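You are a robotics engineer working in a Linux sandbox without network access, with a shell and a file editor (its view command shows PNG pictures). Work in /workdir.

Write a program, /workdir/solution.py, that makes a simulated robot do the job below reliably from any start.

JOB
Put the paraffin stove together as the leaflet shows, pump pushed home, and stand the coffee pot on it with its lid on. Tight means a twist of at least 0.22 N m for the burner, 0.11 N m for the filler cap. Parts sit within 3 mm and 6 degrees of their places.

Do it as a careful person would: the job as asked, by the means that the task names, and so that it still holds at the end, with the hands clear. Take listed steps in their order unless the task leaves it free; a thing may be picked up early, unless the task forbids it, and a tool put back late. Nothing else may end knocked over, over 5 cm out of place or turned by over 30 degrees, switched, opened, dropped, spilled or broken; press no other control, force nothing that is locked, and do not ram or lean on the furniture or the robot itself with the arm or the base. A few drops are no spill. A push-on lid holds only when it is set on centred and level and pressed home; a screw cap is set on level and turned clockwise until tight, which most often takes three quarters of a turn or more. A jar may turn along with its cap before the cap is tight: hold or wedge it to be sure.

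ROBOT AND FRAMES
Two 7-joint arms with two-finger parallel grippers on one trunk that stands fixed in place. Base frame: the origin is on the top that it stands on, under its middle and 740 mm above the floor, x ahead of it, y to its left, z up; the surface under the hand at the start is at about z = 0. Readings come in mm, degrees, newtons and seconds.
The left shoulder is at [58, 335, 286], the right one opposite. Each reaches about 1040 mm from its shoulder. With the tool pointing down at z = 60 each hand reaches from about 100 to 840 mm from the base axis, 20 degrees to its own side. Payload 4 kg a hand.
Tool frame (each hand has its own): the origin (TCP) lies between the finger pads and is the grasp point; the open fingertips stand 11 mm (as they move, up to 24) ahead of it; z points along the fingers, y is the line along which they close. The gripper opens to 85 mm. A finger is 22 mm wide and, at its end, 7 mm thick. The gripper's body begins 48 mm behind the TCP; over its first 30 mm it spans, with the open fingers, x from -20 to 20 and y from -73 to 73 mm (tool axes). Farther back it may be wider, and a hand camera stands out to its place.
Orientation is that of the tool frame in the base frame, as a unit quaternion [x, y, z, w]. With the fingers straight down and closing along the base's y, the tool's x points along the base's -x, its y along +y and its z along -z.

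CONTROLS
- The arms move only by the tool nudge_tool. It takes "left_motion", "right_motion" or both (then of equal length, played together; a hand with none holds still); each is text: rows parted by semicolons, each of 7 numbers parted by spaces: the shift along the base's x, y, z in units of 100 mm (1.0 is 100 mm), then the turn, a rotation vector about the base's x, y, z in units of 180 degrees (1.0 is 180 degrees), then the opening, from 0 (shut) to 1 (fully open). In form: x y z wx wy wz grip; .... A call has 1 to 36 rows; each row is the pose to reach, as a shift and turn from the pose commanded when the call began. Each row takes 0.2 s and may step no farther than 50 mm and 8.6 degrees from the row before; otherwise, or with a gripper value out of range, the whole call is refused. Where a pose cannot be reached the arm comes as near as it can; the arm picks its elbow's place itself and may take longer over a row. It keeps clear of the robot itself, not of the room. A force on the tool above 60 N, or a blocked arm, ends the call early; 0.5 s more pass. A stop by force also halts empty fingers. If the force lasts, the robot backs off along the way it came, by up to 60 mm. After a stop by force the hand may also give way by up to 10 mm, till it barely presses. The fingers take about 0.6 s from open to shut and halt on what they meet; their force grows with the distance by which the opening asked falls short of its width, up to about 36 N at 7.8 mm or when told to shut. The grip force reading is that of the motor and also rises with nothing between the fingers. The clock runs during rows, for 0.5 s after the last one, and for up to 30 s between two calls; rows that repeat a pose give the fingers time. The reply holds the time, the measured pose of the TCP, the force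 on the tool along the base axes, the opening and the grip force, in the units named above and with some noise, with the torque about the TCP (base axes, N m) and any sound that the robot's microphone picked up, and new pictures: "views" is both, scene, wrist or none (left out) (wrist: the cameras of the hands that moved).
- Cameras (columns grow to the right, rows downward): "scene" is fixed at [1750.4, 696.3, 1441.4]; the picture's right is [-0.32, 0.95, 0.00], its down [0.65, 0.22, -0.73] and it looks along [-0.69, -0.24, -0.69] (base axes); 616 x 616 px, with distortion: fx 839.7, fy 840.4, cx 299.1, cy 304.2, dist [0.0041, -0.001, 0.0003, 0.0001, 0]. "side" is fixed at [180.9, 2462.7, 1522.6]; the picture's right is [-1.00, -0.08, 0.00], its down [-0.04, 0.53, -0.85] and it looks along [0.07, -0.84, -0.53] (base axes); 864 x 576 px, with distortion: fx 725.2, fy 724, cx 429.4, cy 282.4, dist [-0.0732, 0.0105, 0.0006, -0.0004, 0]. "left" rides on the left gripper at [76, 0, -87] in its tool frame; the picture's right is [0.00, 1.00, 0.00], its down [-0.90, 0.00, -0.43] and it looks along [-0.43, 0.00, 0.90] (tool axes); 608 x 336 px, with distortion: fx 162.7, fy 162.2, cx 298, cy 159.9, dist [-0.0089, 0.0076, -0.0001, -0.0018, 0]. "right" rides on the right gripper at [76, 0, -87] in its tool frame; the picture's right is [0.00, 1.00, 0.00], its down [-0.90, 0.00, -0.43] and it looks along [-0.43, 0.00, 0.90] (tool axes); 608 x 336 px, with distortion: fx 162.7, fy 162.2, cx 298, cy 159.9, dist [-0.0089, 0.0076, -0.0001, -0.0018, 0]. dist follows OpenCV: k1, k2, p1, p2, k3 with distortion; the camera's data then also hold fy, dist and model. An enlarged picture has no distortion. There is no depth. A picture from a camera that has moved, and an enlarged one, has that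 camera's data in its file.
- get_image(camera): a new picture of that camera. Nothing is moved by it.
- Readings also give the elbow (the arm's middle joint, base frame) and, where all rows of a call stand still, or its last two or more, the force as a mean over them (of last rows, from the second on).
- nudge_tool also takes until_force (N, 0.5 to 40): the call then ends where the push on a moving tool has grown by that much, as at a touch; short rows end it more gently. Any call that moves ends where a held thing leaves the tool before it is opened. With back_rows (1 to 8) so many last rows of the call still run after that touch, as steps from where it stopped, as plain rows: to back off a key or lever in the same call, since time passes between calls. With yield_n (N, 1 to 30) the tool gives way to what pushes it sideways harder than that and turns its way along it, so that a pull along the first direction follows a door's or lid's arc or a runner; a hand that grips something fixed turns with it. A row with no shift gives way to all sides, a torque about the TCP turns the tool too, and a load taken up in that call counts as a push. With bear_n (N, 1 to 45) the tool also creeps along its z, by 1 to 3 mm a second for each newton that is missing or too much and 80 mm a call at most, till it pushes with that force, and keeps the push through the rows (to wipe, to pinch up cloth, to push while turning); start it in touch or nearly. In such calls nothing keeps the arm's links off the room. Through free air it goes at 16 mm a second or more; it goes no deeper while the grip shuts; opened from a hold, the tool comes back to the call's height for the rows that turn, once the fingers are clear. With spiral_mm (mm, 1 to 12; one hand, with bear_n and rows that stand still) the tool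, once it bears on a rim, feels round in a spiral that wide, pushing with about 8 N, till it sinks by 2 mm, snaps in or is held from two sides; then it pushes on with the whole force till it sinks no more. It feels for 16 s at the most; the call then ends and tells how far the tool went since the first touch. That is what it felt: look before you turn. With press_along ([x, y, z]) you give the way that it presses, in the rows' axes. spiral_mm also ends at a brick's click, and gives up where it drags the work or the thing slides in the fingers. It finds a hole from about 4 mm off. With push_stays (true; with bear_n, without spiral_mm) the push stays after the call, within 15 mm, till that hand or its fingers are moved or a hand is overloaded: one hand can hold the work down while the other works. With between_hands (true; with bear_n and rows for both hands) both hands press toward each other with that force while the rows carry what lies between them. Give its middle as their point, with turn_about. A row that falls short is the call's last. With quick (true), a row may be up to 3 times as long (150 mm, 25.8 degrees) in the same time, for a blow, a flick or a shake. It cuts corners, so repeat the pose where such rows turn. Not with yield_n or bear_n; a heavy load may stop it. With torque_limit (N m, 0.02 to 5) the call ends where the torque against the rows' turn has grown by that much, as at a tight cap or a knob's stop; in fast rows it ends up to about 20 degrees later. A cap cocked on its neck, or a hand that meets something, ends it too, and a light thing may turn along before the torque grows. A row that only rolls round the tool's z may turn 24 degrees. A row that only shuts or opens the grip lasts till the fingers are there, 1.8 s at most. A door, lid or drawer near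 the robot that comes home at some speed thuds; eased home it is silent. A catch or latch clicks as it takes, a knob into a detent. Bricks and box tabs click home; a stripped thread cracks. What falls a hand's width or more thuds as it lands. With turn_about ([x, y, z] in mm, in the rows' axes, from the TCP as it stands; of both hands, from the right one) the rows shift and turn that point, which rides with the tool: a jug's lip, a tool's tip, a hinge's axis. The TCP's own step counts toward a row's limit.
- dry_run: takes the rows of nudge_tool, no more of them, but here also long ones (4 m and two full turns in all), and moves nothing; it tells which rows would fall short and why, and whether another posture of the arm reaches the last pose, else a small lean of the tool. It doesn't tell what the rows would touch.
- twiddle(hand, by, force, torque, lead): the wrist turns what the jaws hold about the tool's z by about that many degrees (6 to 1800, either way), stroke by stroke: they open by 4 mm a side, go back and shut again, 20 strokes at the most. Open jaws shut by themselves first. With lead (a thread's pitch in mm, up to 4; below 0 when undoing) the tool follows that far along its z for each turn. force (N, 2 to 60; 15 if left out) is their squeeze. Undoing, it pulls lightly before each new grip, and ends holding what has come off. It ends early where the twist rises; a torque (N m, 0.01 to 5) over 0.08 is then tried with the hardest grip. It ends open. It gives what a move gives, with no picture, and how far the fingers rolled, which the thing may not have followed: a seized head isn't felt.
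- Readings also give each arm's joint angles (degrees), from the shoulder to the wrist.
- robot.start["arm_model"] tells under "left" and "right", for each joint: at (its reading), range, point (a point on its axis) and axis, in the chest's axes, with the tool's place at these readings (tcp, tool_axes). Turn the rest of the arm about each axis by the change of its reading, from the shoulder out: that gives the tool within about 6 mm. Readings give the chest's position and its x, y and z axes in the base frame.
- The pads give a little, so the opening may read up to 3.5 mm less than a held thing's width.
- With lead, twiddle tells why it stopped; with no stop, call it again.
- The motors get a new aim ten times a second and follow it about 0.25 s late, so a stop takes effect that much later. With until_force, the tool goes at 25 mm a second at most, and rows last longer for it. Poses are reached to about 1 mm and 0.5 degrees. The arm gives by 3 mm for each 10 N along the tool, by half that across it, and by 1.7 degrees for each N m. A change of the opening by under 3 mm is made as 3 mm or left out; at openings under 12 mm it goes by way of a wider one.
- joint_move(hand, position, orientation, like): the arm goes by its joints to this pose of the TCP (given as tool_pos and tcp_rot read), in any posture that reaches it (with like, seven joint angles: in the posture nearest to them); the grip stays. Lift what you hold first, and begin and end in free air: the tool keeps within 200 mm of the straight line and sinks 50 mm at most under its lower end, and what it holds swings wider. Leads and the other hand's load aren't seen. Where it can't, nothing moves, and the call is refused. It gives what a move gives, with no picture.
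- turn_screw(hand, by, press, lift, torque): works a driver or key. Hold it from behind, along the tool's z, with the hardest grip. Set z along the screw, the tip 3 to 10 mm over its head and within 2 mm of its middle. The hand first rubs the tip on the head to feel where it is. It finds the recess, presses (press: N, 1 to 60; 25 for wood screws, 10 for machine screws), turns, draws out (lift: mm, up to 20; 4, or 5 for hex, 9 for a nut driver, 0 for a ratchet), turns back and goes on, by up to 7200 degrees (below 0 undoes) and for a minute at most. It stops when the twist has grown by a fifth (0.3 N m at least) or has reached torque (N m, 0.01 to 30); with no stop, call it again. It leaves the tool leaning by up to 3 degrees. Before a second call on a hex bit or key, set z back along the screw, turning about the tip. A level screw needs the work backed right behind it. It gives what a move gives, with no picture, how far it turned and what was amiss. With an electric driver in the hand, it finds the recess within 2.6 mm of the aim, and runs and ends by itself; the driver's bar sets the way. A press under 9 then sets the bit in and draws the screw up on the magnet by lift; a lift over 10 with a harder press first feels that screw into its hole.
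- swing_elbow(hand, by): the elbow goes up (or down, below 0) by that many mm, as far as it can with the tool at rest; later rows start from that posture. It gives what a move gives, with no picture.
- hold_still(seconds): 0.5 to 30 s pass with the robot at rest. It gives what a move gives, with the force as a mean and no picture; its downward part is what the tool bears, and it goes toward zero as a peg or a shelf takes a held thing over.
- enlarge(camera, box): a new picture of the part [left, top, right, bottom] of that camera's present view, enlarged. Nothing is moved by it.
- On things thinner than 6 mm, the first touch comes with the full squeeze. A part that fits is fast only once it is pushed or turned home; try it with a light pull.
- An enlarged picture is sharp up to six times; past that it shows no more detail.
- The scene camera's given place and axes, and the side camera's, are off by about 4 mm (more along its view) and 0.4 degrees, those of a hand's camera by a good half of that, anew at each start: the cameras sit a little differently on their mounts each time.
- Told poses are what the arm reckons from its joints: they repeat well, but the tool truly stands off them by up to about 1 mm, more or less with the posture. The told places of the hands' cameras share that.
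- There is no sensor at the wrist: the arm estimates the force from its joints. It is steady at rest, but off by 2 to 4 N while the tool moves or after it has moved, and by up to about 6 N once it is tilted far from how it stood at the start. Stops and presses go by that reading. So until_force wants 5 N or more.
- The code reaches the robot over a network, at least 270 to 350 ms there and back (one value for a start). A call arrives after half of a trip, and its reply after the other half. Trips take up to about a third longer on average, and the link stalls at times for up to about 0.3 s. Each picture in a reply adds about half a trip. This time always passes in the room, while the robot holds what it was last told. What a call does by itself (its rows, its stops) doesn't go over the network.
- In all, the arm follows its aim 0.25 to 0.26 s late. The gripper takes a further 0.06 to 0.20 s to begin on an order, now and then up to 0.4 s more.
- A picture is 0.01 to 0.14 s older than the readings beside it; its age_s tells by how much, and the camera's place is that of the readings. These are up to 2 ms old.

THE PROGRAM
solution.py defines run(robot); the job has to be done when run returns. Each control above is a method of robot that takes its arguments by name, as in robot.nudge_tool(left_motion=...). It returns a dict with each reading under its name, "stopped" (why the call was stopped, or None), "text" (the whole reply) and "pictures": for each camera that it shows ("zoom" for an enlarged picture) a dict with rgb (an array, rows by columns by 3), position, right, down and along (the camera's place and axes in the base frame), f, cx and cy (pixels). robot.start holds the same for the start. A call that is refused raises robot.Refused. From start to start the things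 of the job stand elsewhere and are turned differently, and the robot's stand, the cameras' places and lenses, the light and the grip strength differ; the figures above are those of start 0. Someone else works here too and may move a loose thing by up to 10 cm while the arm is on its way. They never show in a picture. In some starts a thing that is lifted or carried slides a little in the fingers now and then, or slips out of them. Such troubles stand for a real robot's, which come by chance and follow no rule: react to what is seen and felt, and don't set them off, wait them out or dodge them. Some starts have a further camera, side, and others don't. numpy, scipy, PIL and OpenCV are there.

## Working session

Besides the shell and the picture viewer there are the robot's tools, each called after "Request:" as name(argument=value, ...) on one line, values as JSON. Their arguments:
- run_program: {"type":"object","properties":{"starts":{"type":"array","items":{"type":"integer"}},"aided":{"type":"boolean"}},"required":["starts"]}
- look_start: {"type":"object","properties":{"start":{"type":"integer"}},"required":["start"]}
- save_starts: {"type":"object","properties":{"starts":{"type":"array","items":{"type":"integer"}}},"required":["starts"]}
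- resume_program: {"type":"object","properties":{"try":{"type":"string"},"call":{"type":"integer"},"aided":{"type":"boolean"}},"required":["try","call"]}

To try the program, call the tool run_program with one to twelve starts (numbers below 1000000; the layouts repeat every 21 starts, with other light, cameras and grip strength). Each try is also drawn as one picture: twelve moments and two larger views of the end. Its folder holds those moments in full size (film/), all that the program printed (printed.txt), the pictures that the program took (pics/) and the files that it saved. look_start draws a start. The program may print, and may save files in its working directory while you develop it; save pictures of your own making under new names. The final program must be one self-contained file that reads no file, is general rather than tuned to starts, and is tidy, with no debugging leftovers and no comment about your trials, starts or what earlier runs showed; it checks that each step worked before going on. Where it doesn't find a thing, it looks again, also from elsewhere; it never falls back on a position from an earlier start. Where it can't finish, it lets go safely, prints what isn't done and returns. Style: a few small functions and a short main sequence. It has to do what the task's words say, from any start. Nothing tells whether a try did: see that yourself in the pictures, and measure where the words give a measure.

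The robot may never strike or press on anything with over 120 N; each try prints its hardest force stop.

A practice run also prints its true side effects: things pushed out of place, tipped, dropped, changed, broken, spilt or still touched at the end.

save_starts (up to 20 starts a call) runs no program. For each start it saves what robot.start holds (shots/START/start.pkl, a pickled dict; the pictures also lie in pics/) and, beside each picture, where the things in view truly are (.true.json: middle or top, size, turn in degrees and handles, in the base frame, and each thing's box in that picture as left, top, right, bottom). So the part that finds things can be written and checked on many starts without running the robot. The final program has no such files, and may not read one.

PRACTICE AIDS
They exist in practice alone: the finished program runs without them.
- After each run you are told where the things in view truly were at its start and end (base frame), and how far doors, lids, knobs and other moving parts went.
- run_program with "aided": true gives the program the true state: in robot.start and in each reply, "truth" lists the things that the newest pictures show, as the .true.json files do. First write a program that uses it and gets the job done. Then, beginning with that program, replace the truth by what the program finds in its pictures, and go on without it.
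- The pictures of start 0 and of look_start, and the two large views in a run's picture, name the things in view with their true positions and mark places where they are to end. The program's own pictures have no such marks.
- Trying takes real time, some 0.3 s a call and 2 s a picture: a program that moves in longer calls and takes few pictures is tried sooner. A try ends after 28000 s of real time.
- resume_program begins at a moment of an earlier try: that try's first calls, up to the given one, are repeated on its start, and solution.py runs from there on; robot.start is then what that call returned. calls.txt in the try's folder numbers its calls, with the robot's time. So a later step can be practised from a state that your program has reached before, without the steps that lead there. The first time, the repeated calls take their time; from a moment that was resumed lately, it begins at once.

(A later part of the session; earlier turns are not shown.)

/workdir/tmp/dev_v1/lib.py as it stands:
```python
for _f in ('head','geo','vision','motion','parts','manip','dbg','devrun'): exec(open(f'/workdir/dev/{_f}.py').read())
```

```bash
cd /workdir; cat dev/plan.py
```

```text
# ---------------------------------------------------------------- choosing grasps

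Grasp = namedtuple("Grasp", "pose width gape cost")
# What a hand does with a part, and how bad that is for each grasp: it fits it, sets it on a spot, or hands it over to another plan.
Plan = namedtuple("Plan", "cost hand spot after", defaults=(None, None))
LEANS = (0, -12, 12, -24, 24, -36, 36, -48, 48)
HOVER, NEAR = 70, 42
MEETINGS = product(shift(420, 0, 330) @ grid(y=80, step=80), product(product(SPINS, turns(Y, 75, 15)), SPINS @ turn(Y, 90)))


def pinches(width, places, leans=LEANS, depth=9, floor=-np.inf, play=14):
    """Grasps from above each place and closing along its y, leaned about that line. The fingers come with that much
    play and reach depth past the place, less where they would come below the floor."""
    grasps = []
    for place in places:
        for lean in leans:
            c, s = np.cos(np.radians(lean)), abs(np.sin(np.radians(lean)))
            rise = max(0, floor - (place[2, 3] - depth * c - 11 * s))
            pose = shift(z=rise) @ place @ turn(Y, lean) @ DOWN @ shift(z=depth - fingertip(width))
            grasps.append(Grasp(pose, width, min(FULL, width + play), (lean / 25) ** 2))
    return grasps


def both_ways(*places):
    return [place @ turn(Z, angle) for place in places for angle in (0, 180)]


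def socket_holds(*sockets):
    """Grasps that hold the tank by a leg's socket, leaned away from it."""
    places = [socket @ shift(6, 0, 48) for socket in sockets]
    return [g._replace(pose=g.pose @ turn(Z, angle), cost=g.cost / 4) for g in pinches(10.6, places, range(0, 61, 12)) for angle in (0, 180)]


def pot_grasps():
    """By the rim, whose curve is the thicker to the fingers the more they lean; from the side by the handle, at worst by the spout."""
    rim = [turn(Z, angle) @ shift(43, 0, 82) @ turn(Y, -20) @ turn(Z, 90) for angle in (60, 90, 120, 150, 210, 240, 270, 300)]
    handle = shift(90.3, 0, 57) @ turn(Y, -14.4) @ turns(Z, 90, 15)
    spout = turn(Z, 180) @ shift(80.2, 0, 61) @ turn(Y, 13.3) @ turns(Z, 60, 30)
    grasps = [g._replace(cost=4 * g.cost) for lean in LEANS for g in pinches(4 + abs(lean) / 9, both_ways(*rim), [lean], 25, play=26)]
    sideways = [g._replace(cost=8) for g in pinches(11, handle, (66, 78), play=20) + pinches(11, handle[::2], (95, 115), play=20)]
    sideways += [g._replace(cost=30) for g in pinches(13, spout, (70, 95))]
    return grasps + [g._replace(pose=g.pose @ turn(Z, angle)) for g in sideways for angle in (0, 180)]


def dearer(grasps, extra, pose=np.eye(4)):
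    """The grasps as a second choice, moved by that pose."""
    return [g._replace(pose=pose @ g.pose, cost=g.cost + extra) for g in grasps]


def leg_grasps():
    """By the knee, best with the camera on the outside, where it sees the foot; a fallen one by its arm or its post."""
    knee, post = shift(-3, 0, 150), [shift(z=z) for z in (35, 75, 115)]
    across = dearer(pinches(9.6, both_ways(turn(Z, 90)), range(-36, 37, 18), floor=-1), 3)
    across += pinches(9.6, both_ways(turn(Z, 90)), range(-36, 37, 18), floor=-7)
    grasps = dearer(pinches(4, [knee]), 3) + pinches(4, [knee @ turn(Z, 180)])
    grasps += dearer(pinches(4, both_ways(shift(-17, 0, 151)), (-60, -48, 48, 60)), 8)
    for place in post:
        grasps += dearer(across, 12, place @ turn(X, 90)) + dearer(across, 12, place @ turn(X, -90))
        grasps += dearer(pinches(4, both_ways(np.eye(4)), range(-36, 37, 18), 5, -3.5), 12, place @ turn(Y, 90))
        grasps += dearer(pinches(4, both_ways(np.eye(4)), range(-36, 37, 18), 5, -3.5), 12, place @ turn(Y, -90))
    return grasps


def either_end(kind, grasps):
    """The grasps, and the like of them for the thing upside down."""
    return grasps + dearer(grasps, 3, SHAPES[kind].flip)


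def cap_grasps(kind, height, floor):
    """From above or below; one that lies on its side is taken by its lower half, or at a slant that also suits it upright."""
    shape, width = SHAPES[kind], CAPS[kind]
    slanting = pinches(width, [frame(shape.middle)], (-60, -48, -36, 36, 48, 60), min(9, 0.6 * width - 11), 1.5)
    sideways = pinches(width, [shift(z=-1)], (-90, 90), 6) + pinches(width, [shift(z=1)], (-110, 110), 6)
    return either_end(kind, pinches(width, [shift(z=height)], floor=floor)) + dearer(slanting, 3) + [g._replace(cost=6) for g in sideways]


GRASPS = {
    "tank": pinches(17.8, shift(z=88) @ SPINS, LEANS[:5], floor=79),
    "pump": pinches(19.6, both_ways(shift(z=87) @ turn(Y, -90)), depth=7) + dearer(pinches(13.8, both_ways(shift(z=59) @ turn(Y, -90)), depth=5), 9),
    "filler cap": cap_grasps("filler cap", 12, 3),
    "spirit cup": cap_grasps("spirit cup", 10, 2),
    "burner": pinches(47, [shift(z=43)], LEANS + (-60, 60, -72, 72)) + dearer(pinches(20.6, [shift(z=4)], (-110, -90, -70, 70, 90, 110), 6), 0),
    "small cap": cap_grasps("small cap", 20, 9),
    "large cap": cap_grasps("large cap", 21, 10),
    "leg": leg_grasps(),
    "ring": either_end("ring", pinches(46, both_ways(shift(57) @ turn(Z, 90) @ shift(z=10)), floor=1.5)),
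    "pot": pot_grasps(),
    "lid": pinches(22, [shift(z=35)], floor=25) + dearer(pinches(76, [np.eye(4)], floor=-8), 3, turn(X, 180)),
}


def reaching(tools):
    """The poses that a hand passes as it comes to a grasp along its fingers."""
    return [tools @ shift(z=-back) for back in (HOVER, NEAR, 20, 8, 0)]


def lifting(tools):
    return reaching(tools) + [shift(z=25) @ tools, shift(z=60) @ tools]


def sliding(move, tools):
    return reaching(tools) + [frame(part * move) @ tools for part in (0.25, 0.5, 0.75)] + reaching(frame(move) @ tools)[::2]


def way_costs(hand, way, obstacles, opening, weight):
    """How bad each of several ways is; way[k][i] is the k-th pose of the i-th of them."""
    stages = np.array([hand.inverse(poses) for poses in way])
    cost = np.max([hand.strain(postures, weight) for postures in stages], 0) + (tilt(way[0]) / 45) ** 2
    cost[(np.ptp(stages, axis=0) > [50, 50, 50, 50, 50, 50, 150]).any(1) | (way[0][:, 2, 2] > -0.15)] = np.inf
    gap = np.where(np.isfinite(cost), 40.0, 0)
    for postures in stages[::-1]:
        if (ok := gap > 0.5).any():
            gap[ok] = np.minimum(gap[ok], hand.clearance(postures[ok], obstacles, opening))
    return np.where(gap > 0.5, cost + 6 / (1 + np.abs(gap)), np.inf)


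def grasp_costs(hand, thing, pose, grasps, way, obstacles, borne=True):
    """For each grasp on the thing in that pose: how bad it is along the way, and the best pose for the tool."""
    tools = product(thing.variants(pose), np.array([grasp.pose for grasp in grasps]))
    cost, gapes = np.zeros(len(tools)), np.resize([grasp.gape for grasp in grasps], len(tools))
    for gape in set(gapes):
        cost[gapes == gape] = way_costs(hand, way(tools[gapes == gape]), obstacles, gape, borne * thing.weight)
    cost = cost.reshape(-1, len(grasps)) + [grasp.cost for grasp in grasps]
    return cost.min(0), tools[cost.argmin(0) * len(grasps) + np.arange(len(grasps))]


def seat_costs(hand, thing, step, grasps):
    """For each grasp: how bad it is for the step, the tool's pose at the seat, and the other hand's grasp on the tank."""
    cell, base = hand.cell, hand.cell.the(step.base)
    goal, holds = base.pose @ step.seat, [(0, None)]

    def way(tools):
        poses = reaching(tools) + [frame(step.entry * part * goal[:3, 2]) @ tools for part in (0.5, 1)] + [hover(step, goal) @ tools]
        return poses + [tools @ turn(Z, angle) for angle in (40, 80, 120) if step.torque]

    if step.holds:
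        cost, tools = grasp_costs(hand.other, base, base.pose, step.holds, reaching, cell.obstacles(thing), False)
        if step.torque:
            above = cKDTree(ball_points(chain(apply(goal, 150 * Z), apply(goal, 400 * Z), 75, 6)))
            cost += (40 - hand.other.clearance(hand.other.inverse(tools), above, step.holds[0].gape)) / 10
        holds = [(cost[i], step.holds[i]) for i in np.argsort(cost)[:6] if np.isfinite(cost[i])]
    best = [(np.inf, None, None)] * len(grasps)
    for hold_cost, hold in holds:
        holder = hold and hand.other.body_points(base.pose @ hold.pose, base.pose @ hold.pose @ shift(z=-HOVER))
        cost, tools = grasp_costs(hand, thing, goal, grasps, way, cell.obstacles(thing, extra=holder))
        if step.torque:
            cost[tilt(tools) > 5 + 30 * (hand.held is thing)] = np.inf
        best = [min(old, (c + hold_cost, tool, hold), key=lambda option: option[0]) for old, c, tool in zip(best, cost, tools)]
    return best


def hover(step, goal, height=32):
    """The shift from a seat to where the part waits before it."""
    return frame((step.entry + 7) * goal[:3, 2] + height * Z)


def free_spots(cell, thing, rest, number):
    """Poses in which the thing could be put on the table in that resting pose, clear of the others and among them."""
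    hull = ConvexHull([t.middle[:2] for t in cell.things] + [hand.shoulder[:2] for hand in cell.hands])
    places = shift(380) @ grid(260, 420, step=20)
    places = places[(places[:, :2, 3] @ hull.equations[:, :2].T + hull.equations[:, 2]).max(1) < 0]
    rest = frame(apply(rest, thing.shape.middle) * [-1, -1, 0] * (tilt(rest) > 5)) @ rest
    poses = product(places, (SPINS[:1] if thing.shape.symmetric and tilt(rest) < 5 else SPINS[::3]) @ rest)
    skin = thinned(thing.shape.skin, 15)
    room = cell.obstacles(thing).query(skin @ poses[:, :3, :3].transpose(0, 2, 1) + poses[:, None, :3, 3], distance_upper_bound=70)[0].min(1)
    order = np.argsort(norm(poses[:, :2, 3] - [380, 0], axis=1) / 12 - np.minimum(room, 60))
    poses = poses[order][room[order] > 15]
    return poses[np.sort(np.unique(np.c_[poses[:, :2, 3] // 100, poses[:, :2, 0].round(2)], axis=0, return_index=True)[1])][:number]


def grasp_now(hand):
    return [Grasp(inv(hand.in_hand), hand.width, hand.gape, 0)]


def pick_costs(cell, thing, pose):
    return {hand: grasp_costs(hand, thing, pose, GRASPS[thing.kind], lifting, cell.obstacles(thing)) for hand in cell.hands}


def fit_costs(cell, thing, step, grasps):
    return {hand: np.array([option[0] for option in seat_costs(hand, thing, step, grasps)]) for hand in cell.hands}


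def all_round(thing):
    """The thing's grasps, for a round thing from four sides."""
    return [g for spin in SPINS[::6 if thing.shape.symmetric else 24] for g in dearer(GRASPS[thing.kind], 0, spin)]


def sharing_costs(held, grasps):
    """For each of the grasps: how bad it is while the other hand holds the thing as well."""
    def room(grasp):
        stages = [(grasp.width, 0)] + [(grasp.gape, back) for back in (0, 15, 40)]
        spheres = np.vstack([hand_spheres(opening) - [0, 0, back, 0] for opening, back in stages])
        return np.c_[apply(grasp.pose, spheres[:, :3]), spheres[:, 3]]

    holder, spheres = cKDTree(ball_points(room(held))), np.array([room(grasp) for grasp in grasps])
    gap = (holder.query(spheres[..., :3], distance_upper_bound=80)[0] - spheres[..., 3] * np.where(spheres[..., 3] > 15, 1.3, 1)).min(1)
    return np.where(gap > 0.5, 25 + 10 / (1 + np.abs(gap)), np.inf)


def meeting(taker, costs):
    """How this hand best takes the thing from the other, given what each grasp costs later on, and where in the air."""
    giver, thing, options = taker.other, taker.other.held, []
    grasps, obstacles = all_round(thing), taker.cell.obstacles()
    costs = sharing_costs(*grasp_now(giver), grasps) + np.resize(costs, len(grasps))
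    poses = MEETINGS @ frame(-thing.shape.middle)

    def offering(hand, grasp):
        far, near = (hand.inverse(tools) for tools in reaching(poses @ grasp.pose)[::4])
        cost = hand.strain(far) + hand.strain(near) + np.abs(far - near).max(1) / 10 + beyond(hand.outward * (poses @ grasp.pose)[:, 1, 2], -0.5, 0.2)
        cost[np.isfinite(cost)] += 40 - hand.clearance(near[np.isfinite(cost)], obstacles)
        return cost

    offered = offering(giver, *grasp_now(giver))
    for i in np.argsort(costs)[:8]:
        cost = costs[i] + offered + offering(taker, grasps[i])
        options.append((cost.min(), grasps[i], poses[cost.argmin()]))
    cost, grasp, pose = min(options, key=lambda option: option[0])
    log("meeting", round(cost, 1), round(costs.min(), 1), show(pose))  # dev
    if not np.isfinite(cost):
        raise Failed(f"the {thing.kind} can't be handed over")
    return grasp, pose


def best_plan(thing, first, plans):
    """The best of the plans, with the grasp for it and the tool's pose."""
    plan = min(plans, key=lambda plan: (first[plan.hand][0] + plan.cost).min())
    cost = first[plan.hand][0] + plan.cost
    log("plan", thing.kind, plan.hand.side, round(cost.min(), 1), "grasp", cost.argmin(), "first", round(first[plan.hand][0][cost.argmin()], 1), "over" if plan.after else None if plan.spot is None else show(plan.spot))  # dev
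    if not np.isfinite(cost.min()):
        thing.lost = True
        raise Failed(f"neither hand can take the {thing.kind} to its place")
    return plan, GRASPS[thing.kind][cost.argmin()], first[plan.hand][1][cost.argmin()]


def choose(cell, thing, step):
    """How to take the thing for the step: straight there if that is handy, else by way of the table or of the other hand."""
    grasps = GRASPS[thing.kind]
    first, last = pick_costs(cell, thing, thing.pose), fit_costs(cell, thing, step, grasps)
    plans = [Plan(last[hand], hand) for hand in cell.hands]

    def worse_than(limit):
        return min((first[plan.hand][0] + plan.cost).min() for plan in plans) > limit

    def relays(rest):
        for spot in free_spots(cell, thing, rest, 16):
            there = pick_costs(cell, thing, spot)
            onward = min((there[hand][0] + last[hand]).min() for hand in cell.hands)
            yield from (Plan(there[hand][0] + onward + 3, hand, spot) for hand in cell.hands)

    if worse_than(40 if thing.kind in IN_HOLDERS else 8):
        plans += relays(thing.next_rest)
    if worse_than(45) and thing.kind in WEIGHTS:
        plans += relays(thing.as_it_lay)
    if worse_than(60 if thing.kind in WEIGHTS else 45):
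        sharing = np.array([sharing_costs(held, all_round(thing)).reshape(-1, len(grasps)).min(0) for held in grasps])
        for _ in range(2):
            plans += [Plan((sharing + plan.cost).min(1), plan.hand.other, after=plan) for plan in plans]
    return best_plan(thing, first, plans)


def free_slides(cell, thing):
    """Shifts of the thing along the table, more or less toward the robot, that have nothing in their way."""
    skin, obstacles, lengths = thinned(thing.skin, 8), cell.obstacles(thing), np.arange(0, 161, 10)
    for direction in turns(Z, 75, 15)[:, :3, :3] @ unit(thing.middle * [-1, -1, 0]):
        room = obstacles.query(skin + lengths[:, None, None] * direction, distance_upper_bound=30)[0].min(1)
        free = np.minimum.accumulate(room) > min(20, room[0] - 1)
        yield from (length * direction for length in lengths[free][4::4])


def choose_slide(cell, thing):
    """How to draw a heavy thing nearer where it stands too far out to be lifted with ease: hand, grasp, tool and shift, or None."""
    def remoteness(move):
        return min(beyond(norm((thing.middle + move - hand.shoulder)[:2]), 680, 10) for hand in cell.hands)

    grasps, options = GRASPS[thing.kind], []
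    if thing.kind in WEIGHTS and remoteness(0) > 3 and min(cost.min() for cost, _ in pick_costs(cell, thing, thing.pose).values()) > 1.5:
        for move in (move for move in free_slides(cell, thing) if remoteness(move) < remoteness(0) - 2):
            for hand in cell.hands:
                cost, tools = grasp_costs(hand, thing, thing.pose, grasps, partial(sliding, move), cell.obstacles(thing), False)
                options.append((cost.min() + remoteness(move), (hand, grasps[cost.argmin()], tools[cost.argmin()], move)))
    cost, slide = min(options, key=lambda option: option[0], default=(np.inf, None))
    if slide: log("slide", round(cost, 1), slide[0].side, slide[1].width, slide[3].round(), len(options))  # dev
    return slide if np.isfinite(cost) else None


def trouble(cell, steps, limit=np.inf):
    """How awkward the steps that leave little choice of grasp are with the tank where it stands, counted up to the limit."""
    total, legs = 0, (thing for thing in cell.things if thing.kind == "leg")
    for step in steps:
        if (step.holds or step.kind == "leg") and total < limit:
            thing = cell.the(step.kind) if step.holds else next(legs)
            last = fit_costs(cell, thing, step, GRASPS[step.kind][:1 if step.torque else None])
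            first = None if step.torque else pick_costs(cell, thing, thing.pose)
            cost = min(100, *((last[hand] + (first[hand][0] if first else 0)).min() for hand in cell.hands))
            total += cost if step.holds else max(0, cost - 8)
    return total


def choose_stand(cell, steps):
    """How to take the tank to a spot that is much handier for the steps, or None."""
    tank, plans, limit = cell.the("tank"), [], trouble(cell, steps) - 4
    log("trouble", round(limit + 4, 1))  # dev
    if limit < 8:
        return None
    here, first = tank.pose, pick_costs(cell, tank, tank.pose)
    for spot in free_spots(cell, tank, tank.next_rest, 48):
        tank.pose = spot
        onward, there = trouble(cell, steps, limit), pick_costs(cell, tank, spot)
        for hand in cell.hands:
            if (cost := (first[hand][0] + there[hand][0]).min() + onward) < limit:
                plans, limit = [Plan(there[hand][0], hand, spot)], cost
    tank.pose = here
    return best_plan(tank, first, plans) if plans else None
```

```bash
cd /workdir; cat dev/manip.py dev/main.py dev/dbg.py dev/devrun.py
```

```text
# ---------------------------------------------------------------- taking and placing

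def close_on(hand, thing, tool, grasp):
    """From close by, goes on to the grasp and shuts the fingers."""
    hand.settle(tool @ shift(z=-NEAR))
    hand.move(tool, 5, until_force=12)
    arrived = apart(hand.pose, tool)[0] < 4.5
    if arrived:
        hand.set_grip(0)
    if not arrived or abs(hand.opening - grasp.width) > min(3, 0.5 + grasp.width / 3):
        let_go(hand)
        thing.lost = hand.other.held is not thing
        raise hand.snagged(tool, f"missed the {thing.kind}")


def pick(hand, thing, grasp, tool, lifts):
    """Takes the thing, keeping it in view as the hand comes near, and lifts it by those shifts."""
    thing.pose = tool @ inv(grasp.pose)
    hand.other.park()
    hand.set_grip(FULL)
    hand.travel(tool @ shift(z=-HOVER))
    for _ in range(4):
        if not recheck(hand.cell, thing, [hand.zoom(thing.corners, 18)]):
            raise thing.missed()
        near = thing.pose @ grasp.pose @ shift(z=-NEAR)
        if apart(tool, near)[1] > 30:
            thing.rest_at(thing.pose)
            raise Failed(f"the {thing.kind} lies the other way round")
        if apart(hand.pose, near)[0] < 2.5:
            break
        hand.set_grip(grasp.gape)
        hand.settle(near)
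    close_on(hand, thing, thing.pose @ grasp.pose, grasp)
    hand.hold(thing, grasp)
    for lift in lifts:
        hand.settle(frame(lift) @ hand.aim, 10)


def let_go(hand):
    hand.held = None
    hand.set_grip(hand.gape)
    hand.move(hand.aim @ shift(z=-HOVER), 15)


def draw(thing, hand, grasp, tool, move):
    """Slides the thing along the table."""
    pick(hand, thing, grasp, tool, [move])
    let_go(hand)
    thing.rest_at(frame(thing.pose[:3, 3] * [1, 1, 0], thing.rest[:3, :3]))


def hand_over(taker, costs):
    """Takes what the other hand holds, by a grasp that costs little later on."""
    giver, thing = taker.other, taker.other.held
    grasp, pose = meeting(taker, costs)
    taker.park()
    giver.travel(pose @ inv(giver.in_hand))
    taker.set_grip(grasp.gape)
    taker.travel(thing.pose @ grasp.pose @ shift(z=-HOVER))
    look_in_hand(giver, [hand.zoom(thing.corners, 15) for hand in (giver, taker)])
    close_on(taker, thing, thing.pose @ grasp.pose, grasp)
    taker.hold(thing, grasp)
    let_go(giver)


def tool_for(hand, spot):
    """The tool's pose with the held thing on that spot, or None where the hand can't put it there."""
    (cost,), (tool,) = grasp_costs(hand, hand.held, shift(z=3) @ spot, grasp_now(hand), lifting, hand.cell.obstacles())
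    return shift(z=-3) @ tool if np.isfinite(cost) else None


def set_down(hand, spot):
    """Puts the held thing on the table."""
    thing, tool = hand.held, tool_for(hand, spot)
    if tool is None:
        raise Failed(f"the {thing.kind} can't be put down as planned")
    spot = tool @ hand.in_hand
    hand.travel(shift(z=60) @ tool)
    hand.settle(shift(z=35) @ tool)
    look_in_hand(hand, [hand.zoom(thing.corners, 15)])
    hand.settle(shift(z=30) @ spot @ inv(hand.in_hand))
    hand.move(shift(z=-3) @ spot @ inv(hand.in_hand), 2, until_force=6)
    let_go(hand)
    thing.rest_at(spot)


def on_stove(pose):
    return bool(pose[2, 3] > 150)


def put_aside(hand):
    """Sets the held thing back, or down on the table wherever there is room for it."""
    thing = hand.held
    hand.other.park()
    spots = [spot for rest in (thing.next_rest, *thing.tumbles) for spot in free_spots(hand.cell, thing, rest, 40)]
    for spot in [thing.rest] * (not on_stove(thing.rest)) + spots:
        if tool_for(hand, spot) is not None:
            return set_down(hand, spot)
    raise Failed(f"there is no room to put the {thing.kind} down")


def started(cell, step):
    """Whether a part that is pushed or screwed in is some way in already, so that it must not be lifted."""
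    off = inv(cell.the(step.base).pose @ step.seat) @ cell.the(step.kind).pose
    return bool(step.holds) and norm(off[:2, 3]) < 5 and abs(off[2, 3]) < min(20, step.entry - 6) and tilt(off) < 8


def way_out(cell, step):
    """The shifts that lift the step's part clear; one that hangs in the mouth of its seat is drawn out first."""
    goal = cell.the(step.base).pose @ step.seat
    *aside, out = apply(inv(goal), cell.the(step.kind).pose[:3, 3])
    hanging = step.kind == "pump" and norm(aside) < 10 and out < step.entry + 5
    return [] if started(cell, step) else [(step.entry + 10 - out) * goal[:3, 2]] * int(hanging) + [60 * Z]


def back_off(cell, step):
    """Takes the hands clear after something went wrong; a held part stays in its hand."""
    goal = cell.the(step.base).pose @ step.seat
    for hand in sorted(cell.hands, key=lambda hand: not hand.held):
        hand.aim = hand.pose
        if hand.duty in ("parked", "watching") or hand.pose[2, 3] > 300:
            continue
        with suppress(Failed):
            if hand.held and not started(cell, step):
                near = norm((hand.held.pose - goal)[:3, 3]) < step.entry + 20
                hand.move(frame((step.entry + 20) * goal[:3, 2] if near else 30 * Z) @ hand.pose, 5)
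            else:
                let_go(hand)


def look_before_seat(hand, step, goal, busy=None):
    """Finds the held part and its base anew; a part that can't be made out is put down, to be taken afresh."""
    if not look_in_hand(hand, watch(hand, hand.held, hand.cell.the(step.base), apply(goal, step.entry * Z), busy)):
        put_aside(hand)
        raise Failed(f"the {step.kind} could not be made out in the fingers")


def bring(hand, step, seat):
    """Carries the held part to just before its seat."""
    goal = hand.cell.the(step.base).pose @ seat
    tool = goal @ inv(hand.in_hand)
    hand.other.park()
    hand.travel(hover(step, goal) @ tool)
    busy = hand.body_points(hand.pose, tool, tool @ shift(z=-HOVER))
    look_before_seat(hand, step, goal, busy)


def line_up(hand, step, seat):
    """Moves the part before its seat, and looks, until it is in line with it. Gives the tool's pose at the seat."""
    base = hand.cell.the(step.base)
    for _ in range(4):
        goal = base.pose @ seat
        tool = goal @ inv(hand.in_hand)
        hand.settle(hover(step, goal, 0) @ tool)
        look_before_seat(hand, step, goal)
        distance, angle = apart(tool, base.pose @ seat @ inv(hand.in_hand))
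        if distance < 2.5 and angle < 1.5:
            break
    return base.pose @ seat @ inv(hand.in_hand)


def steady(hand, base, hold):
    """Takes hold of the tank."""
    tool = base.pose @ hold.pose
    hand.set_grip(hold.gape)
    hand.travel(tool @ shift(z=-HOVER))
    close_on(hand, base, tool, hold)
    hand.duty = "holding"


def shortfall(hand, tool, way):
    return (hand.pose[:3, 3] - tool[:3, 3]) @ way


def lower(hand, step, tool, way):
    """Sets the part on its seat; where it meets an edge, it is tried a little to each side. Gives the tool's pose at the seat."""
    for aside in (0 * X, *2 * SPINS[::4, :3, 0]):
        aim = frame(aside) @ tool
        hand.settle(frame((step.entry + 3) * way) @ aim)
        hand.move(frame(-step.past * way) @ aim, 2, until_force=9)
        log("   lowered", round(shortfall(hand, aim, way), 2))  # dev
        if shortfall(hand, aim, way) <= step.slack:
            return aim
        hand.move(frame((step.entry + 3) * way) @ aim, 5)
    raise Failed(f"the {step.kind} didn't go in")


def insert(hand, step, tool, way):
    """Puts the pump's leather into the tube. Gives the tool's pose at the seat."""
    hand.settle(frame((step.entry + 3) * way) @ tool)
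    hand.move(frame((step.entry - 20) * way) @ tool, 3, until_force=9)
    return tool


def push_home(hand, step, tool, way):
    """Pushes the pump in, step by step, until the hands have come as close together as it takes."""
    holder = hand.other.pose
    hand.move(frame(12 * way) @ tool, 3, until_force=20)
    if shortfall(hand, tool, way) > 25:
        raise Failed("the pump didn't go in")
    for _ in range(20):
        short = shortfall(hand, tool, way) - shortfall(hand.other, holder, way)
        force = hand.read("contact_force") @ way
        log("   push", round(short, 1), round(force, 1))  # dev
        if force > 48 or (short < 1 and force > 12):
            break
        hand.move(frame(-3 * way) @ hand.aim, 2)
    hand.move(frame(max(0, force) / 1.4 * way) @ hand.aim, 3)


def screw(hand, step, tool, way):
    """Starts the thread with the part as it is held, then takes it squarely and turns it until it is tight.
    Where the fingers go on slipping round it, less of a margin over the twist that it needs has to do."""
    thing = hand.held
    axis, start = frame((tool @ hand.in_hand)[:3, 3]), hand.aim
    if shortfall(hand, tool, way) > 2.5:
        hand.play([shift(z=-0.2 * i) @ axis @ turn(Z, -8 * i) @ inv(axis) @ start for i in range(1, 12)], torque_limit=0.6)
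    square = thing.variants(tool @ hand.in_hand) @ GRASPS[thing.kind][0].pose
    square = min(square, key=lambda pose: apart(pose, tool)[1])
    height, hand.held, stops = max(0, shortfall(hand, tool, way)), None, 0
    hand.set_grip(hand.width + 12)
    for torque in step.torque * np.interp(range(30), (15, 22), (1, 0.75)):
        hand.settle(shift(z=height) @ square)
        stopped = hand.command("twiddle", hand=hand.side, by=120, lead=1.5, torque=float(torque), force=20)
        log("   twiddled", round(height, 2), hand.posture[6].round(), stopped)  # dev
        height, stops = max(0, height - 0.5), stops + bool(stopped)
        if stops == 2:
            break
    else:
        raise Failed(f"the {thing.kind} doesn't come tight")
    hand.aim = hand.pose


def lean_in(hand, step, tool, way):
    """Leans a leg inward as far as its socket lets it, so that it won't give under the ring and the pot."""
    pivot = tool @ hand.in_hand @ shift(z=step.entry / 2)
    hand.move(pivot @ turn(Y, -1.4) @ inv(pivot) @ tool)


def sits(hand, thing, step, limit=2.5):
    """Whether the part is seen in its place, no more than limit mm to the side."""
    cell, base = hand.cell, hand.cell.the(step.base)
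    views = watch(hand, thing, base, apply(base.pose @ step.seat, step.entry * Z))
    goal = base.pose @ step.seat
    moves = grid(6, 6, 14) if step.kind != "pump" else grid(14, 14, 4)
    thing.lost = not locate(cell, thing, views, goal, moves, FREE, frame(apply(goal, thing.shape.middle)))
    off = inv(goal) @ thing.pose
    *aside, out = apply(off, thing.shape.middle) - thing.shape.middle
    angle = np.degrees(np.arccos(min(1, off[2, 2]))) if thing.shape.symmetric else apart(off, np.eye(4))[1]
    log(f"== {thing.kind} off {norm(aside):.1f} (limit {limit:.1f}) z {out:.1f} mm {angle:.1f} deg", show(off), 'world', (thing.middle - apply(goal, thing.shape.middle)).round(1), 'base', show(base.pose))  # dev
    thing.level, thing.dropped = thing.pose[2, 3], thing.dropped or thing.lost
    if not thing.lost and step.loose and tilt(thing.pose) < 2:
        thing.rest_at(frame(thing.middle) @ turn(Z, heading(thing.pose)) @ frame(-thing.shape.middle))
    return not thing.lost and norm(aside) < limit and abs(out) < 2.8 and angle < 5


def install(hand, step):
    """Fits the part that the hand holds."""
    cell, thing, base = hand.cell, hand.held, hand.cell.the(step.base)
    (_, tool, hold), = seat_costs(hand, thing, step, grasp_now(hand))
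    seat = inv(base.pose) @ tool @ hand.in_hand
    if not started(cell, step):
        bring(hand, step, seat)
        tool = step.enter(hand, step, line_up(hand, step, seat), (base.pose @ seat)[:3, 2])
    if hold:
        steady(hand.other, base, hold)
    if step.finish:
        step.finish(hand, step, tool, (base.pose @ seat)[:3, 2])
    let_go(hand)
    thing.pose = base.pose @ seat
    if hold:
        let_go(hand.other)
    if not sits(hand, thing, step, 3 if step.loose else 2.5):
        raise Failed(f"the {thing.kind} doesn't sit in its place")
    if not step.loose:
        base.shape = base.shape.joined(thing.shape, inv(base.pose) @ thing.pose if step.kind == "leg" else step.seat)
        cell.things.remove(thing)
# ---------------------------------------------------------------- the job

# A part goes to its seat on its base along the seat's z, of which the last "entry" mm lie in or on the base.
# It may stop "slack" mm short when it is first set on. A "loose" part has nothing to hold it; it is centred to that many mm.
Step = namedtuple("Step", "kind base seat entry slack past enter finish holds torque loose", defaults=(2, 2, lower, None, (), 0, 0))
STEPS = [
    Step("pump", "tank", TUBE @ shift(z=27), 67, enter=insert, finish=push_home, holds=socket_holds(SOCKETS[1])),
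    Step("filler cap", "tank", FILLER_STUD @ shift(z=78), 10, 7.5, finish=screw, holds=socket_holds(*SOCKETS), torque=0.2),
    Step("spirit cup", "tank", shift(z=90), 14, 5),
    Step("burner", "tank", shift(z=93), 11, 8, finish=screw, holds=socket_holds(*SOCKETS), torque=0.35),
    Step("small cap", "tank", shift(z=137), 14, 6, past=8),
    Step("large cap", "tank", shift(z=137), 22, 6, past=8),
    *(Step("leg", "tank", socket @ shift(z=20), 38, 6, past=6, finish=lean_in) for socket in SOCKETS),
    Step("ring", "tank", shift(z=176), 9, 5, past=0.5, loose=1.4),
    Step("pot", "tank", shift(z=186), 3, 8, past=0.5, loose=1.7),
    Step("lid", "pot", shift(z=81), 11, 5, past=1.5, loose=2.5),
]
TRIES = 10


def carry_out(thing, plan, grasp, tool, lifts=(60 * Z,)):
    pick(plan.hand, thing, grasp, tool, lifts)
    while plan.after:
        plan = plan.after
        hand_over(plan.hand, plan.cost)
    if plan.spot is not None:
        set_down(plan.hand, plan.spot)


def fetch(cell, thing, step):
    """Gets the part into a hand that can fit it. Gives that hand."""
    for _ in range(8):
        for hand in cell.hands:
            if hand.held is thing:
                if np.isfinite(fit_costs(cell, thing, step, grasp_now(hand))[hand][0]):
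                    return hand
                put_aside(hand)
        if slide := choose_slide(cell, thing):
            draw(thing, *slide)
        else:
            carry_out(thing, *choose(cell, thing, step), way_out(cell, step))
    raise Failed(f"the {thing.kind} can't be got hold of in the right way")


def make_room(cell):
    """Moves the tank where both hands can't work well on it as it stands."""
    for hand in cell.hands:
        if hand.held:
            put_aside(hand)
    if choice := choose_stand(cell, STEPS):
        carry_out(cell.the("tank"), *choice)


def review(cell):
    """Looks from two sides at the loose parts on the stove. From the first that is off centre on, they count as not fitted."""
    steps = [step for step in STEPS[:cell.fitted] if step.loose]
    if not steps or any(hand.held for hand in cell.hands):
        return
    log("###### review")  # dev
    ring = cell.the("ring")
    for hand in by_handiness(cell, ring):
        hand.other.park()
        if hand.go_see(ring.middle, 280, 50, (), cell.things):
            break
    for number, step in enumerate(steps, cell.fitted - len(steps)):
        thing = cell.the(step.kind)
        limit = min(2.9, (step.loose if step is steps[-1] else 2.3) + 0.3 * thing.refits)
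        if not sits(hand, thing, step, limit) or (step.kind == "pot" and norm((thing.pose - ring.pose)[:2, 3]) > max(2.5, limit)):
            cell.fitted, thing.refits = number, thing.refits + 1
            raise Failed(f"the {step.kind} is off centre")


def uncover(cell):
    """Takes the later parts off the stove again where an earlier one has to be set right."""
    for thing in [cell.the(step.kind) for step in STEPS[:cell.fitted:-1] if step.loose]:
        if on_stove(thing.pose) and not any(hand.held for hand in cell.hands):
            carry_out(thing, *best_plan(thing, pick_costs(cell, thing, thing.pose), [Plan(0, hand) for hand in cell.hands]))
        for hand in cell.hands:
            if hand.held is thing:
                put_aside(hand)


def assemble(cell):
    """Fits the parts that are still to be fitted."""
    review(cell)
    uncover(cell)
    for step in STEPS[cell.fitted:]:
        log("######", step.kind)  # dev
        install(fetch(cell, cell.the(step.kind), step), step)
        cell.fitted += 1
        review(cell)


def persist(cell, action):
    """Tries the action until it works; after each failure the hands draw back and whatever is missing is looked for."""
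    failures = Counter()
    while failures[cell.fitted] < TRIES:
        try:
            find_lost(cell)
            return action(cell)
        except Failed as trouble:
            print(f"Trying again: {trouble}.")
            log("!!!! FAILED", trouble)  # dev
            failures[cell.fitted] += 1
            back_off(cell, STEPS[min(cell.fitted, len(STEPS) - 1)])
    raise Hopeless(f"{TRIES} tries failed")


def clear_hands(cell):
    for hand in cell.hands:
        with suppress(Failed):
            if hand.held:
                put_aside(hand)
            hand.park()


def run(robot):
    robot = begin(robot)  # dev
    cell = Cell(robot)
    try:
        survey(cell)
        persist(cell, make_room)
        persist(cell, assemble)
        print("The stove is put together and the pot stands on it with its lid on.")
    except (Failed, Hopeless) as trouble:
        print(f"Stopped: {trouble}. Not fitted: {', '.join(step.kind for step in STEPS[cell.fitted:]) or 'nothing, but not checked'}.")
    clear_hands(cell)
    log("cpu", round(time.process_time() - robot.t0))  # dev
import json,pickle,glob,os,sys,time
from PIL import Image
import warnings; warnings.filterwarnings('ignore',message='Gimbal')
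np.set_printoptions(precision=2,suppress=True,linewidth=200)
def loadpic(p):
    d=json.load(open(p+'.json')); d={k:(np.array(v) if isinstance(v,list) else v) for k,v in d.items()}; d['rgb']=np.array(Image.open(p+'.png').convert('RGB')); return d
def overlay(view,items,k=1.0,crop=False):
    im=cv2.resize(np.ascontiguousarray(view.rgb[:,:,::-1]),None,fx=k,fy=k,interpolation=cv2.INTER_CUBIC)
    allp=[]
    for shape,pose in items:
        t=Trace(shape,pose,view,1)
        if not len(t.local): continue
        m=t.residuals(pose,0.4)[1]; allp.append(t.pixels)
        for p,mm in zip(t.pixels,m):
            cv2.circle(im,tuple(np.int32(((p+.5)*k-.5)*16)),10,(0,255,0) if mm>.4 else (255,0,255),-1,cv2.LINE_AA,4)
    if crop and allp:
        p=np.vstack(allp)*k; a=np.maximum(p.min(0)-20,0).astype(int); b=(p.max(0)+20).astype(int); im=im[a[1]:b[1],a[0]:b[0]]
    return np.ascontiguousarray(im[::-1,::-1])
def sheet(ims,out,width=1900):
    rows=[[]];w=0
    for im in ims:
        if w+im.shape[1]>width and rows[-1]: rows.append([]);w=0
        rows[-1].append(im);w+=im.shape[1]
    W=max(sum(i.shape[1] for i in r) for r in rows)
    M=np.zeros((sum(max(i.shape[0] for i in r) for r in rows),W,3),np.uint8);y=0
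    for r in rows:
        x=0
        for i in r: M[y:y+i.shape[0],x:x+i.shape[1]]=i;x+=i.shape[1]
        y+=max(i.shape[0] for i in r)
    cv2.imwrite(out,M)
def show(T):
    return f"{T[:3,3].round(2)} ypr {Rot.from_matrix(T[:3,:3]).as_euler('ZYX',degrees=True).round(2)}"
def fitshape(make,par,free,pose,views,spread,mount=None,iters=4,reach=2.0,sd=2.0):
    from scipy.spatial import cKDTree
    par=dict(par)
    for it in range(iters):
        s=make(**par); pose,sc=refine(s,pose,views,spread,reach if it==0 else 1.0,mount)
        disp=[]
        for k in free:
            q=dict(par);q[k]+=0.02; s2=make(**q); d,i=cKDTree(s2.points).query(s.points); D=(s2.points[i]-s.points)/0.02; D[d>0.08]=0; disp.append(D)
        tree=cKDTree(s.points)
        n=len(free); sp=np.r_[spread,np.multiply([3,3,3,.3,.3,.3],mount is not None)]*np.tile([1,1,1]+[np.pi/180]*3,2)+1e-7
        H=np.diag(np.r_[1/sp**2,np.full(n,1/sd**2)]);b=np.zeros(12+n)
        sig=max(0.25,0.9*0.65**it)
        for v in views:
            t=Trace(s,pose,v,2.5)
            if not len(t.local): continue
            gap,m=t.residuals(pose,sig); Jp,Jc=t.slopes(pose); idx=tree.query(t.local)[1]
            J=np.c_[Jp,Jc,np.array([(Jp[:,:3]*D[idx]).sum(1) for D in disp]).T]
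            w=t.weight*m/(m+.2)/(3*t.scale*.3)**2
            H+=J.T@(J*w[:,None]);b+=J.T@(w*gap)
        st=np.linalg.solve(H,b); pose=twisted(pose,st[:6])
        if mount is not None: mount[:]=twisted(mount,st[6:12])
        for k,d in zip(free,st[12:]): par[k]+=d
    sdv=np.sqrt(np.diag(np.linalg.inv(H)))[12:]
    print('score',round(sc,3),show(pose)); print(' '.join(f'{k}={par[k]:.2f}({e:.2f})' for k,e in zip(free,sdv)))
    return par,pose
# ---- development only
LOG = None
def log(*a):
    print(*a, file=LOG, flush=True)
LAX = False
class Counted:
    def __init__(self, robot):
        self.robot, self.n, self.start, self.Refused, self.t0 = robot, 0, robot.start, robot.Refused, time.process_time()
        self.seen = {}
    def __getattr__(self, name):
        def call(**a):
            self.n += 1
            try: r = getattr(self.robot, name)(**a)
            except self.Refused as e:
                log(f'#{self.n} {name} REFUSED {e}'); raise
            sides = [s for s in ('left', 'right') if f'{s}_motion' in a or a.get('hand') == s]
            opts = {k: v for k, v in a.items() if k not in ('left_motion', 'right_motion', 'position', 'orientation', 'like', 'hand')}
            extra = [l for l in r.get('text', '').split('\n') if l and not l.startswith(('time:', 'left_', 'right_', 'chest ', 'head pan', 'hardest press', 'stops so far', 'left joints allow', 'right joints allow', 'truth'))]
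            if name == 'enlarge': extra = []
            if name == 'dry_run': sides, extra = [], extra[:2]
            log(f'#{self.n} t={r.get("time")} {name} {opts or ""}', *[f'{s[0].upper()} p={r[s + "_tool_pos"]} F={r[s + "_contact_force"]} T={r[s + "_ft_torque"]} w={r[s + "_opening"]} g={r[s + "_finger_force"]}' + (f' q={np.round(r[s + "_joint angles"]).astype(int).tolist()}' if name == 'joint_move' else '') for s in sides], ' | '.join(extra)[:420])
            for t in r.get('truth') or []:
                key = t['name'] if t['name'] != 'stove leg' else None; v = (*t['centre'], t['tilt'], t['yaw'] if 'tank' in t['name'] or 'coffee pot' == t['name'][-10:] or not key else 0)
                if v not in self.seen.get(key, [])[-(1 if key else 9):]:
                    self.seen.setdefault(key, []).append(v); log('#0 T', t['name'], *(int(x) for x in v))
            return r
        return call
def at(t, dx=0, z=0, dyaw=0): return shift(t['centre'][0], t['centre'][1], z) @ turn(Z, t['yaw'] + dyaw) @ shift(dx)
def truth_poses(T):
    W = {}
    for t in T:
        n = t['name']
        simple = {'spirit cup': 'spirit cup', 'small burner cap': 'small cap', 'large burner cap': 'large cap', 'filler cap': 'filler cap', 'burner peg': 'peg', 'pot ring': 'ring', 'coffee pot lid': 'lid', 'copper coffee pot': 'pot', 'stove leaflet': 'leaflet'}
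        if n in simple: W[simple[n]] = at(t)
        elif n == 'stove tank': W['tank'] = at(t, 2.5)
        elif n == 'pump plunger': W['pump'] = at(t, -48, 20, -90) @ turn(Y, 90); W['pump rest'] = at(t, 0, 0, -90)
        elif n == 'burner': W['burner'] = frame(t['centre']) @ turn(Y, t['tilt']) @ shift(z=-29)
        elif n == 'leg stand': W['leg stand'] = at(t, 0, 0, -90)
    if 'leg stand' not in W:
        L = [t for t in T if t['name'] == 'stove leg']; t = dict(L[0], centre=np.mean([l['centre'] for l in L], 0)); W['leg stand'] = at(t, 6)
    return W
def layout_of(start):
    A = pickle.load(open('/workdir/tmp/allth.pkl', 'rb'))
    k = min(A, key=lambda k: sum(norm(np.subtract(t['centre'], A[k][t['name']]['centre'])) if t['name'] in A[k] else 100 for t in start['truth'] if t['name'] != 'stove leg'))
    return k, list(A[k].values())
def truth_world(cell, T):
    W = truth_poses(T)
    cell.things = [Thing(k, p) for k, p in W.items()] + [Thing('leg', W['leg stand'] @ p) for p in LEG_PLACES]
    if 'peg' in W:
        P = W['peg']; cell.wall = np.r_[P[:2, 1], P[:2, 1] @ P[:2, 3] + 575]
def save(cell, name):
    robot = cell.robot; cell.robot = None; pics = cell.reading.pop('pictures', None)
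    pickle.dump(cell, open(f'ck_{name}_{robot.n}.pkl', 'wb')); cell.robot = robot
    log(f'==== checkpoint {name} call {robot.n} cpu {time.process_time() - robot.t0:.0f}')
def restore(robot, pattern):
    f = sorted(glob.glob('/workdir/runs/' + pattern))[-1]
    cell = pickle.load(open(f, 'rb')); cell.robot = robot; robot.n = int(f.split('_')[-1][:-4]); cell.reading.update(robot.start)
    for h in cell.hands:
        if not hasattr(h, 'aim'): h.aim = h.pose
    return cell
def begin(robot):
    global LOG
    import __main__
    for c in (Cell, Hand, Arm, Thing, Shape, View):
        c.__module__ = '__main__'; setattr(__main__, c.__name__, c)
    LOG = open('log.txt', 'w')
    return Counted(robot)
SHOT = [0]
def keep(name, views, items):
    SHOT[0] += 1
    with open('fits.pkl', 'ab') as f:
        pickle.dump(dict(n=SHOT[0], kind=name, pose=items[0][1], pieces=len(items[0][0].pieces), views=[dict(told=v.told, mount=v.mount.copy(), f=v.f, centre=v.centre, blockers=[(s.pieces, p) for s, p in v.blockers if len(s.pieces) < 12]) for v in views]), f)
    sheet([overlay(v, items) for v in views], f'fit{SHOT[0]:03d}_{name.replace(" ", "_")}.jpg')
```

```bash
cd /workdir; cat dev/lib.py; cat dev/ed2.py; grep -n "detect ring\|votes\|FAILED\|located ring" runs/032_start180/log.txt | tail -40; ls runs/032_start180/pics | tail -5; ls runs/032_start180/pics | wc -l; df -h /workdir | tail -1; du -sh runs
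```

```text
for _f in ('head','geo','vision','motion','parts','look','find','plan','manip','main','dbg','devrun'): exec(compile(open(f'/workdir/dev/{_f}.py').read(),_f+'.py','exec'))
def sub(p,a,b):
    p='/workdir/dev/'+p+'.py'; s=open(p).read()
    assert s.count(a)==1,(p,a,s.count(a)); open(p,'w').write(s.replace(a,b))
def cut(p,start,end,new):
    p='/workdir/dev/'+p+'.py'; s=open(p).read(); a=s.index(start); b=s.index(end,a) if end else len(s)
    open(p,'w').write(s[:a]+new+s[b:])
473:   located ring 0.68 [459.45  -8.06 175.53] ypr [-97.64  -0.15  -0.22] moved [-1.17 -0.06  0.28] ypr [-119.63   -0.15   -0.22] [0.68 0.68 0.47 0.68]
515:!!!! FAILED the pot is not where it was
575:   votes [1.66 1.05 0.   0.  ]
618:!!!! FAILED the pot is not where it was
678:   votes [1.64 0.74 0.23 0.  ]
833:   located ring 0.69 [460.3   -8.16 175.22] ypr [-98.62  -0.41  -0.44] moved [-0.    0.84 -0.31] ypr [-0.98 -0.41 -0.44] [0.69 0.68 0.68 0.48]
842:!!!! FAILED the pot is off centre
854:   located ring 0.68 [460.25  -8.3  175.12] ypr [-98.68  -0.44  -0.42] moved [ 0.19 -0.07 -0.1 ] ypr [-0.05 -0.44 -0.42] [0.68 0.68 0.68 0.48]
856:!!!! FAILED the ring is off centre
931:   located ring 0.71 [459.68  -8.34 175.58] ypr [-98.68  -0.     0.  ] moved [ 0.16 -0.58  0.46] ypr [ 0. -0.  0.] [0.71 0.71 0.49 0.7 ]
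935:   located ring 0.69 [459.69  -8.38 175.87] ypr [-98.68  -0.    -0.  ] moved [0.04 0.01 0.29] ypr [-0. -0. -0.] [0.69 0.69 0.45 0.21]
954:   located ring 0.57 [459.9   -4.31 225.15] ypr [143.08  -0.88   0.23] moved [ 2.76 -0.55  1.71] ypr [ 0.21 -0.73  0.39] [0.57 0.54 0.35 0.56]
965:   located ring 0.60 [463.71  -5.83 193.05] ypr [142.32  -0.09  -0.3 ] moved [-0.59  0.09  0.52] ypr [ 0.15 -0.03 -0.17] [0.6 0.6 0.6 0.6]
979:   located ring 0.64 [464.1   -5.78 176.41] ypr [-98.23  -0.34  -0.33] moved [-0.41 -0.65 -1.14] ypr [119.63  -0.34  -0.33] [0.64 0.64 0.64 0.6 ]
991:   located ring 0.71 [464.48  -6.4  174.17] ypr [-97.92   0.16   0.01] moved [ 0.59  0.44 -2.24] ypr [0.31 0.16 0.01] [0.71 0.71 0.71 0.7 ]
1027:!!!! FAILED the pot was let fall
1110:   votes [1.05 0.41 0.24 0.17]
1128:   located ring 0.10 [464.04  -5.87 175.49] ypr [-95.72   0.1   -0.52] moved [-0.48 -0.51  1.32] ypr [ 2.21  0.1  -0.52] [0.1  0.11 0.11 0.1 ]
1130:!!!! FAILED the ring is off centre
1142:   located ring 0.11 [463.89  -5.16 174.17] ypr [-96.33   0.    -0.  ] moved [-1.16 -0.75  0.  ] ypr [ 1.59  0.   -0.  ] [0.11 0.12 0.12 0.09]
1195:detect ring
1196:   votes [0.08 0.02 0.   0.  ]
1197:detect ring
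1198:   votes [0.08 0.02 0.   0.  ]
1233:detect ring
1234:   votes [0 0 0 0]
1235:detect ring
1236:   votes [0 0 0 0]
1288:detect ring
1289:   votes [0.01 0.   0.   0.  ]
1290:detect ring
1291:   votes [0.01 0.   0.   0.  ]
1317:detect ring
1318:   votes [0 0 0 0]
1319:detect ring
1320:   votes [0 0 0 0]
1362:detect ring
1363:   votes [0.1  0.04 0.   0.  ]
1364:detect ring
1365:   votes [0.1  0.04 0.   0.  ]
996_zoom.png
997_zoom.json
997_zoom.png
999_zoom.json
999_zoom.png
1004
/dev/vda        252G   10G   72G  13% /
8.4G	runs
```

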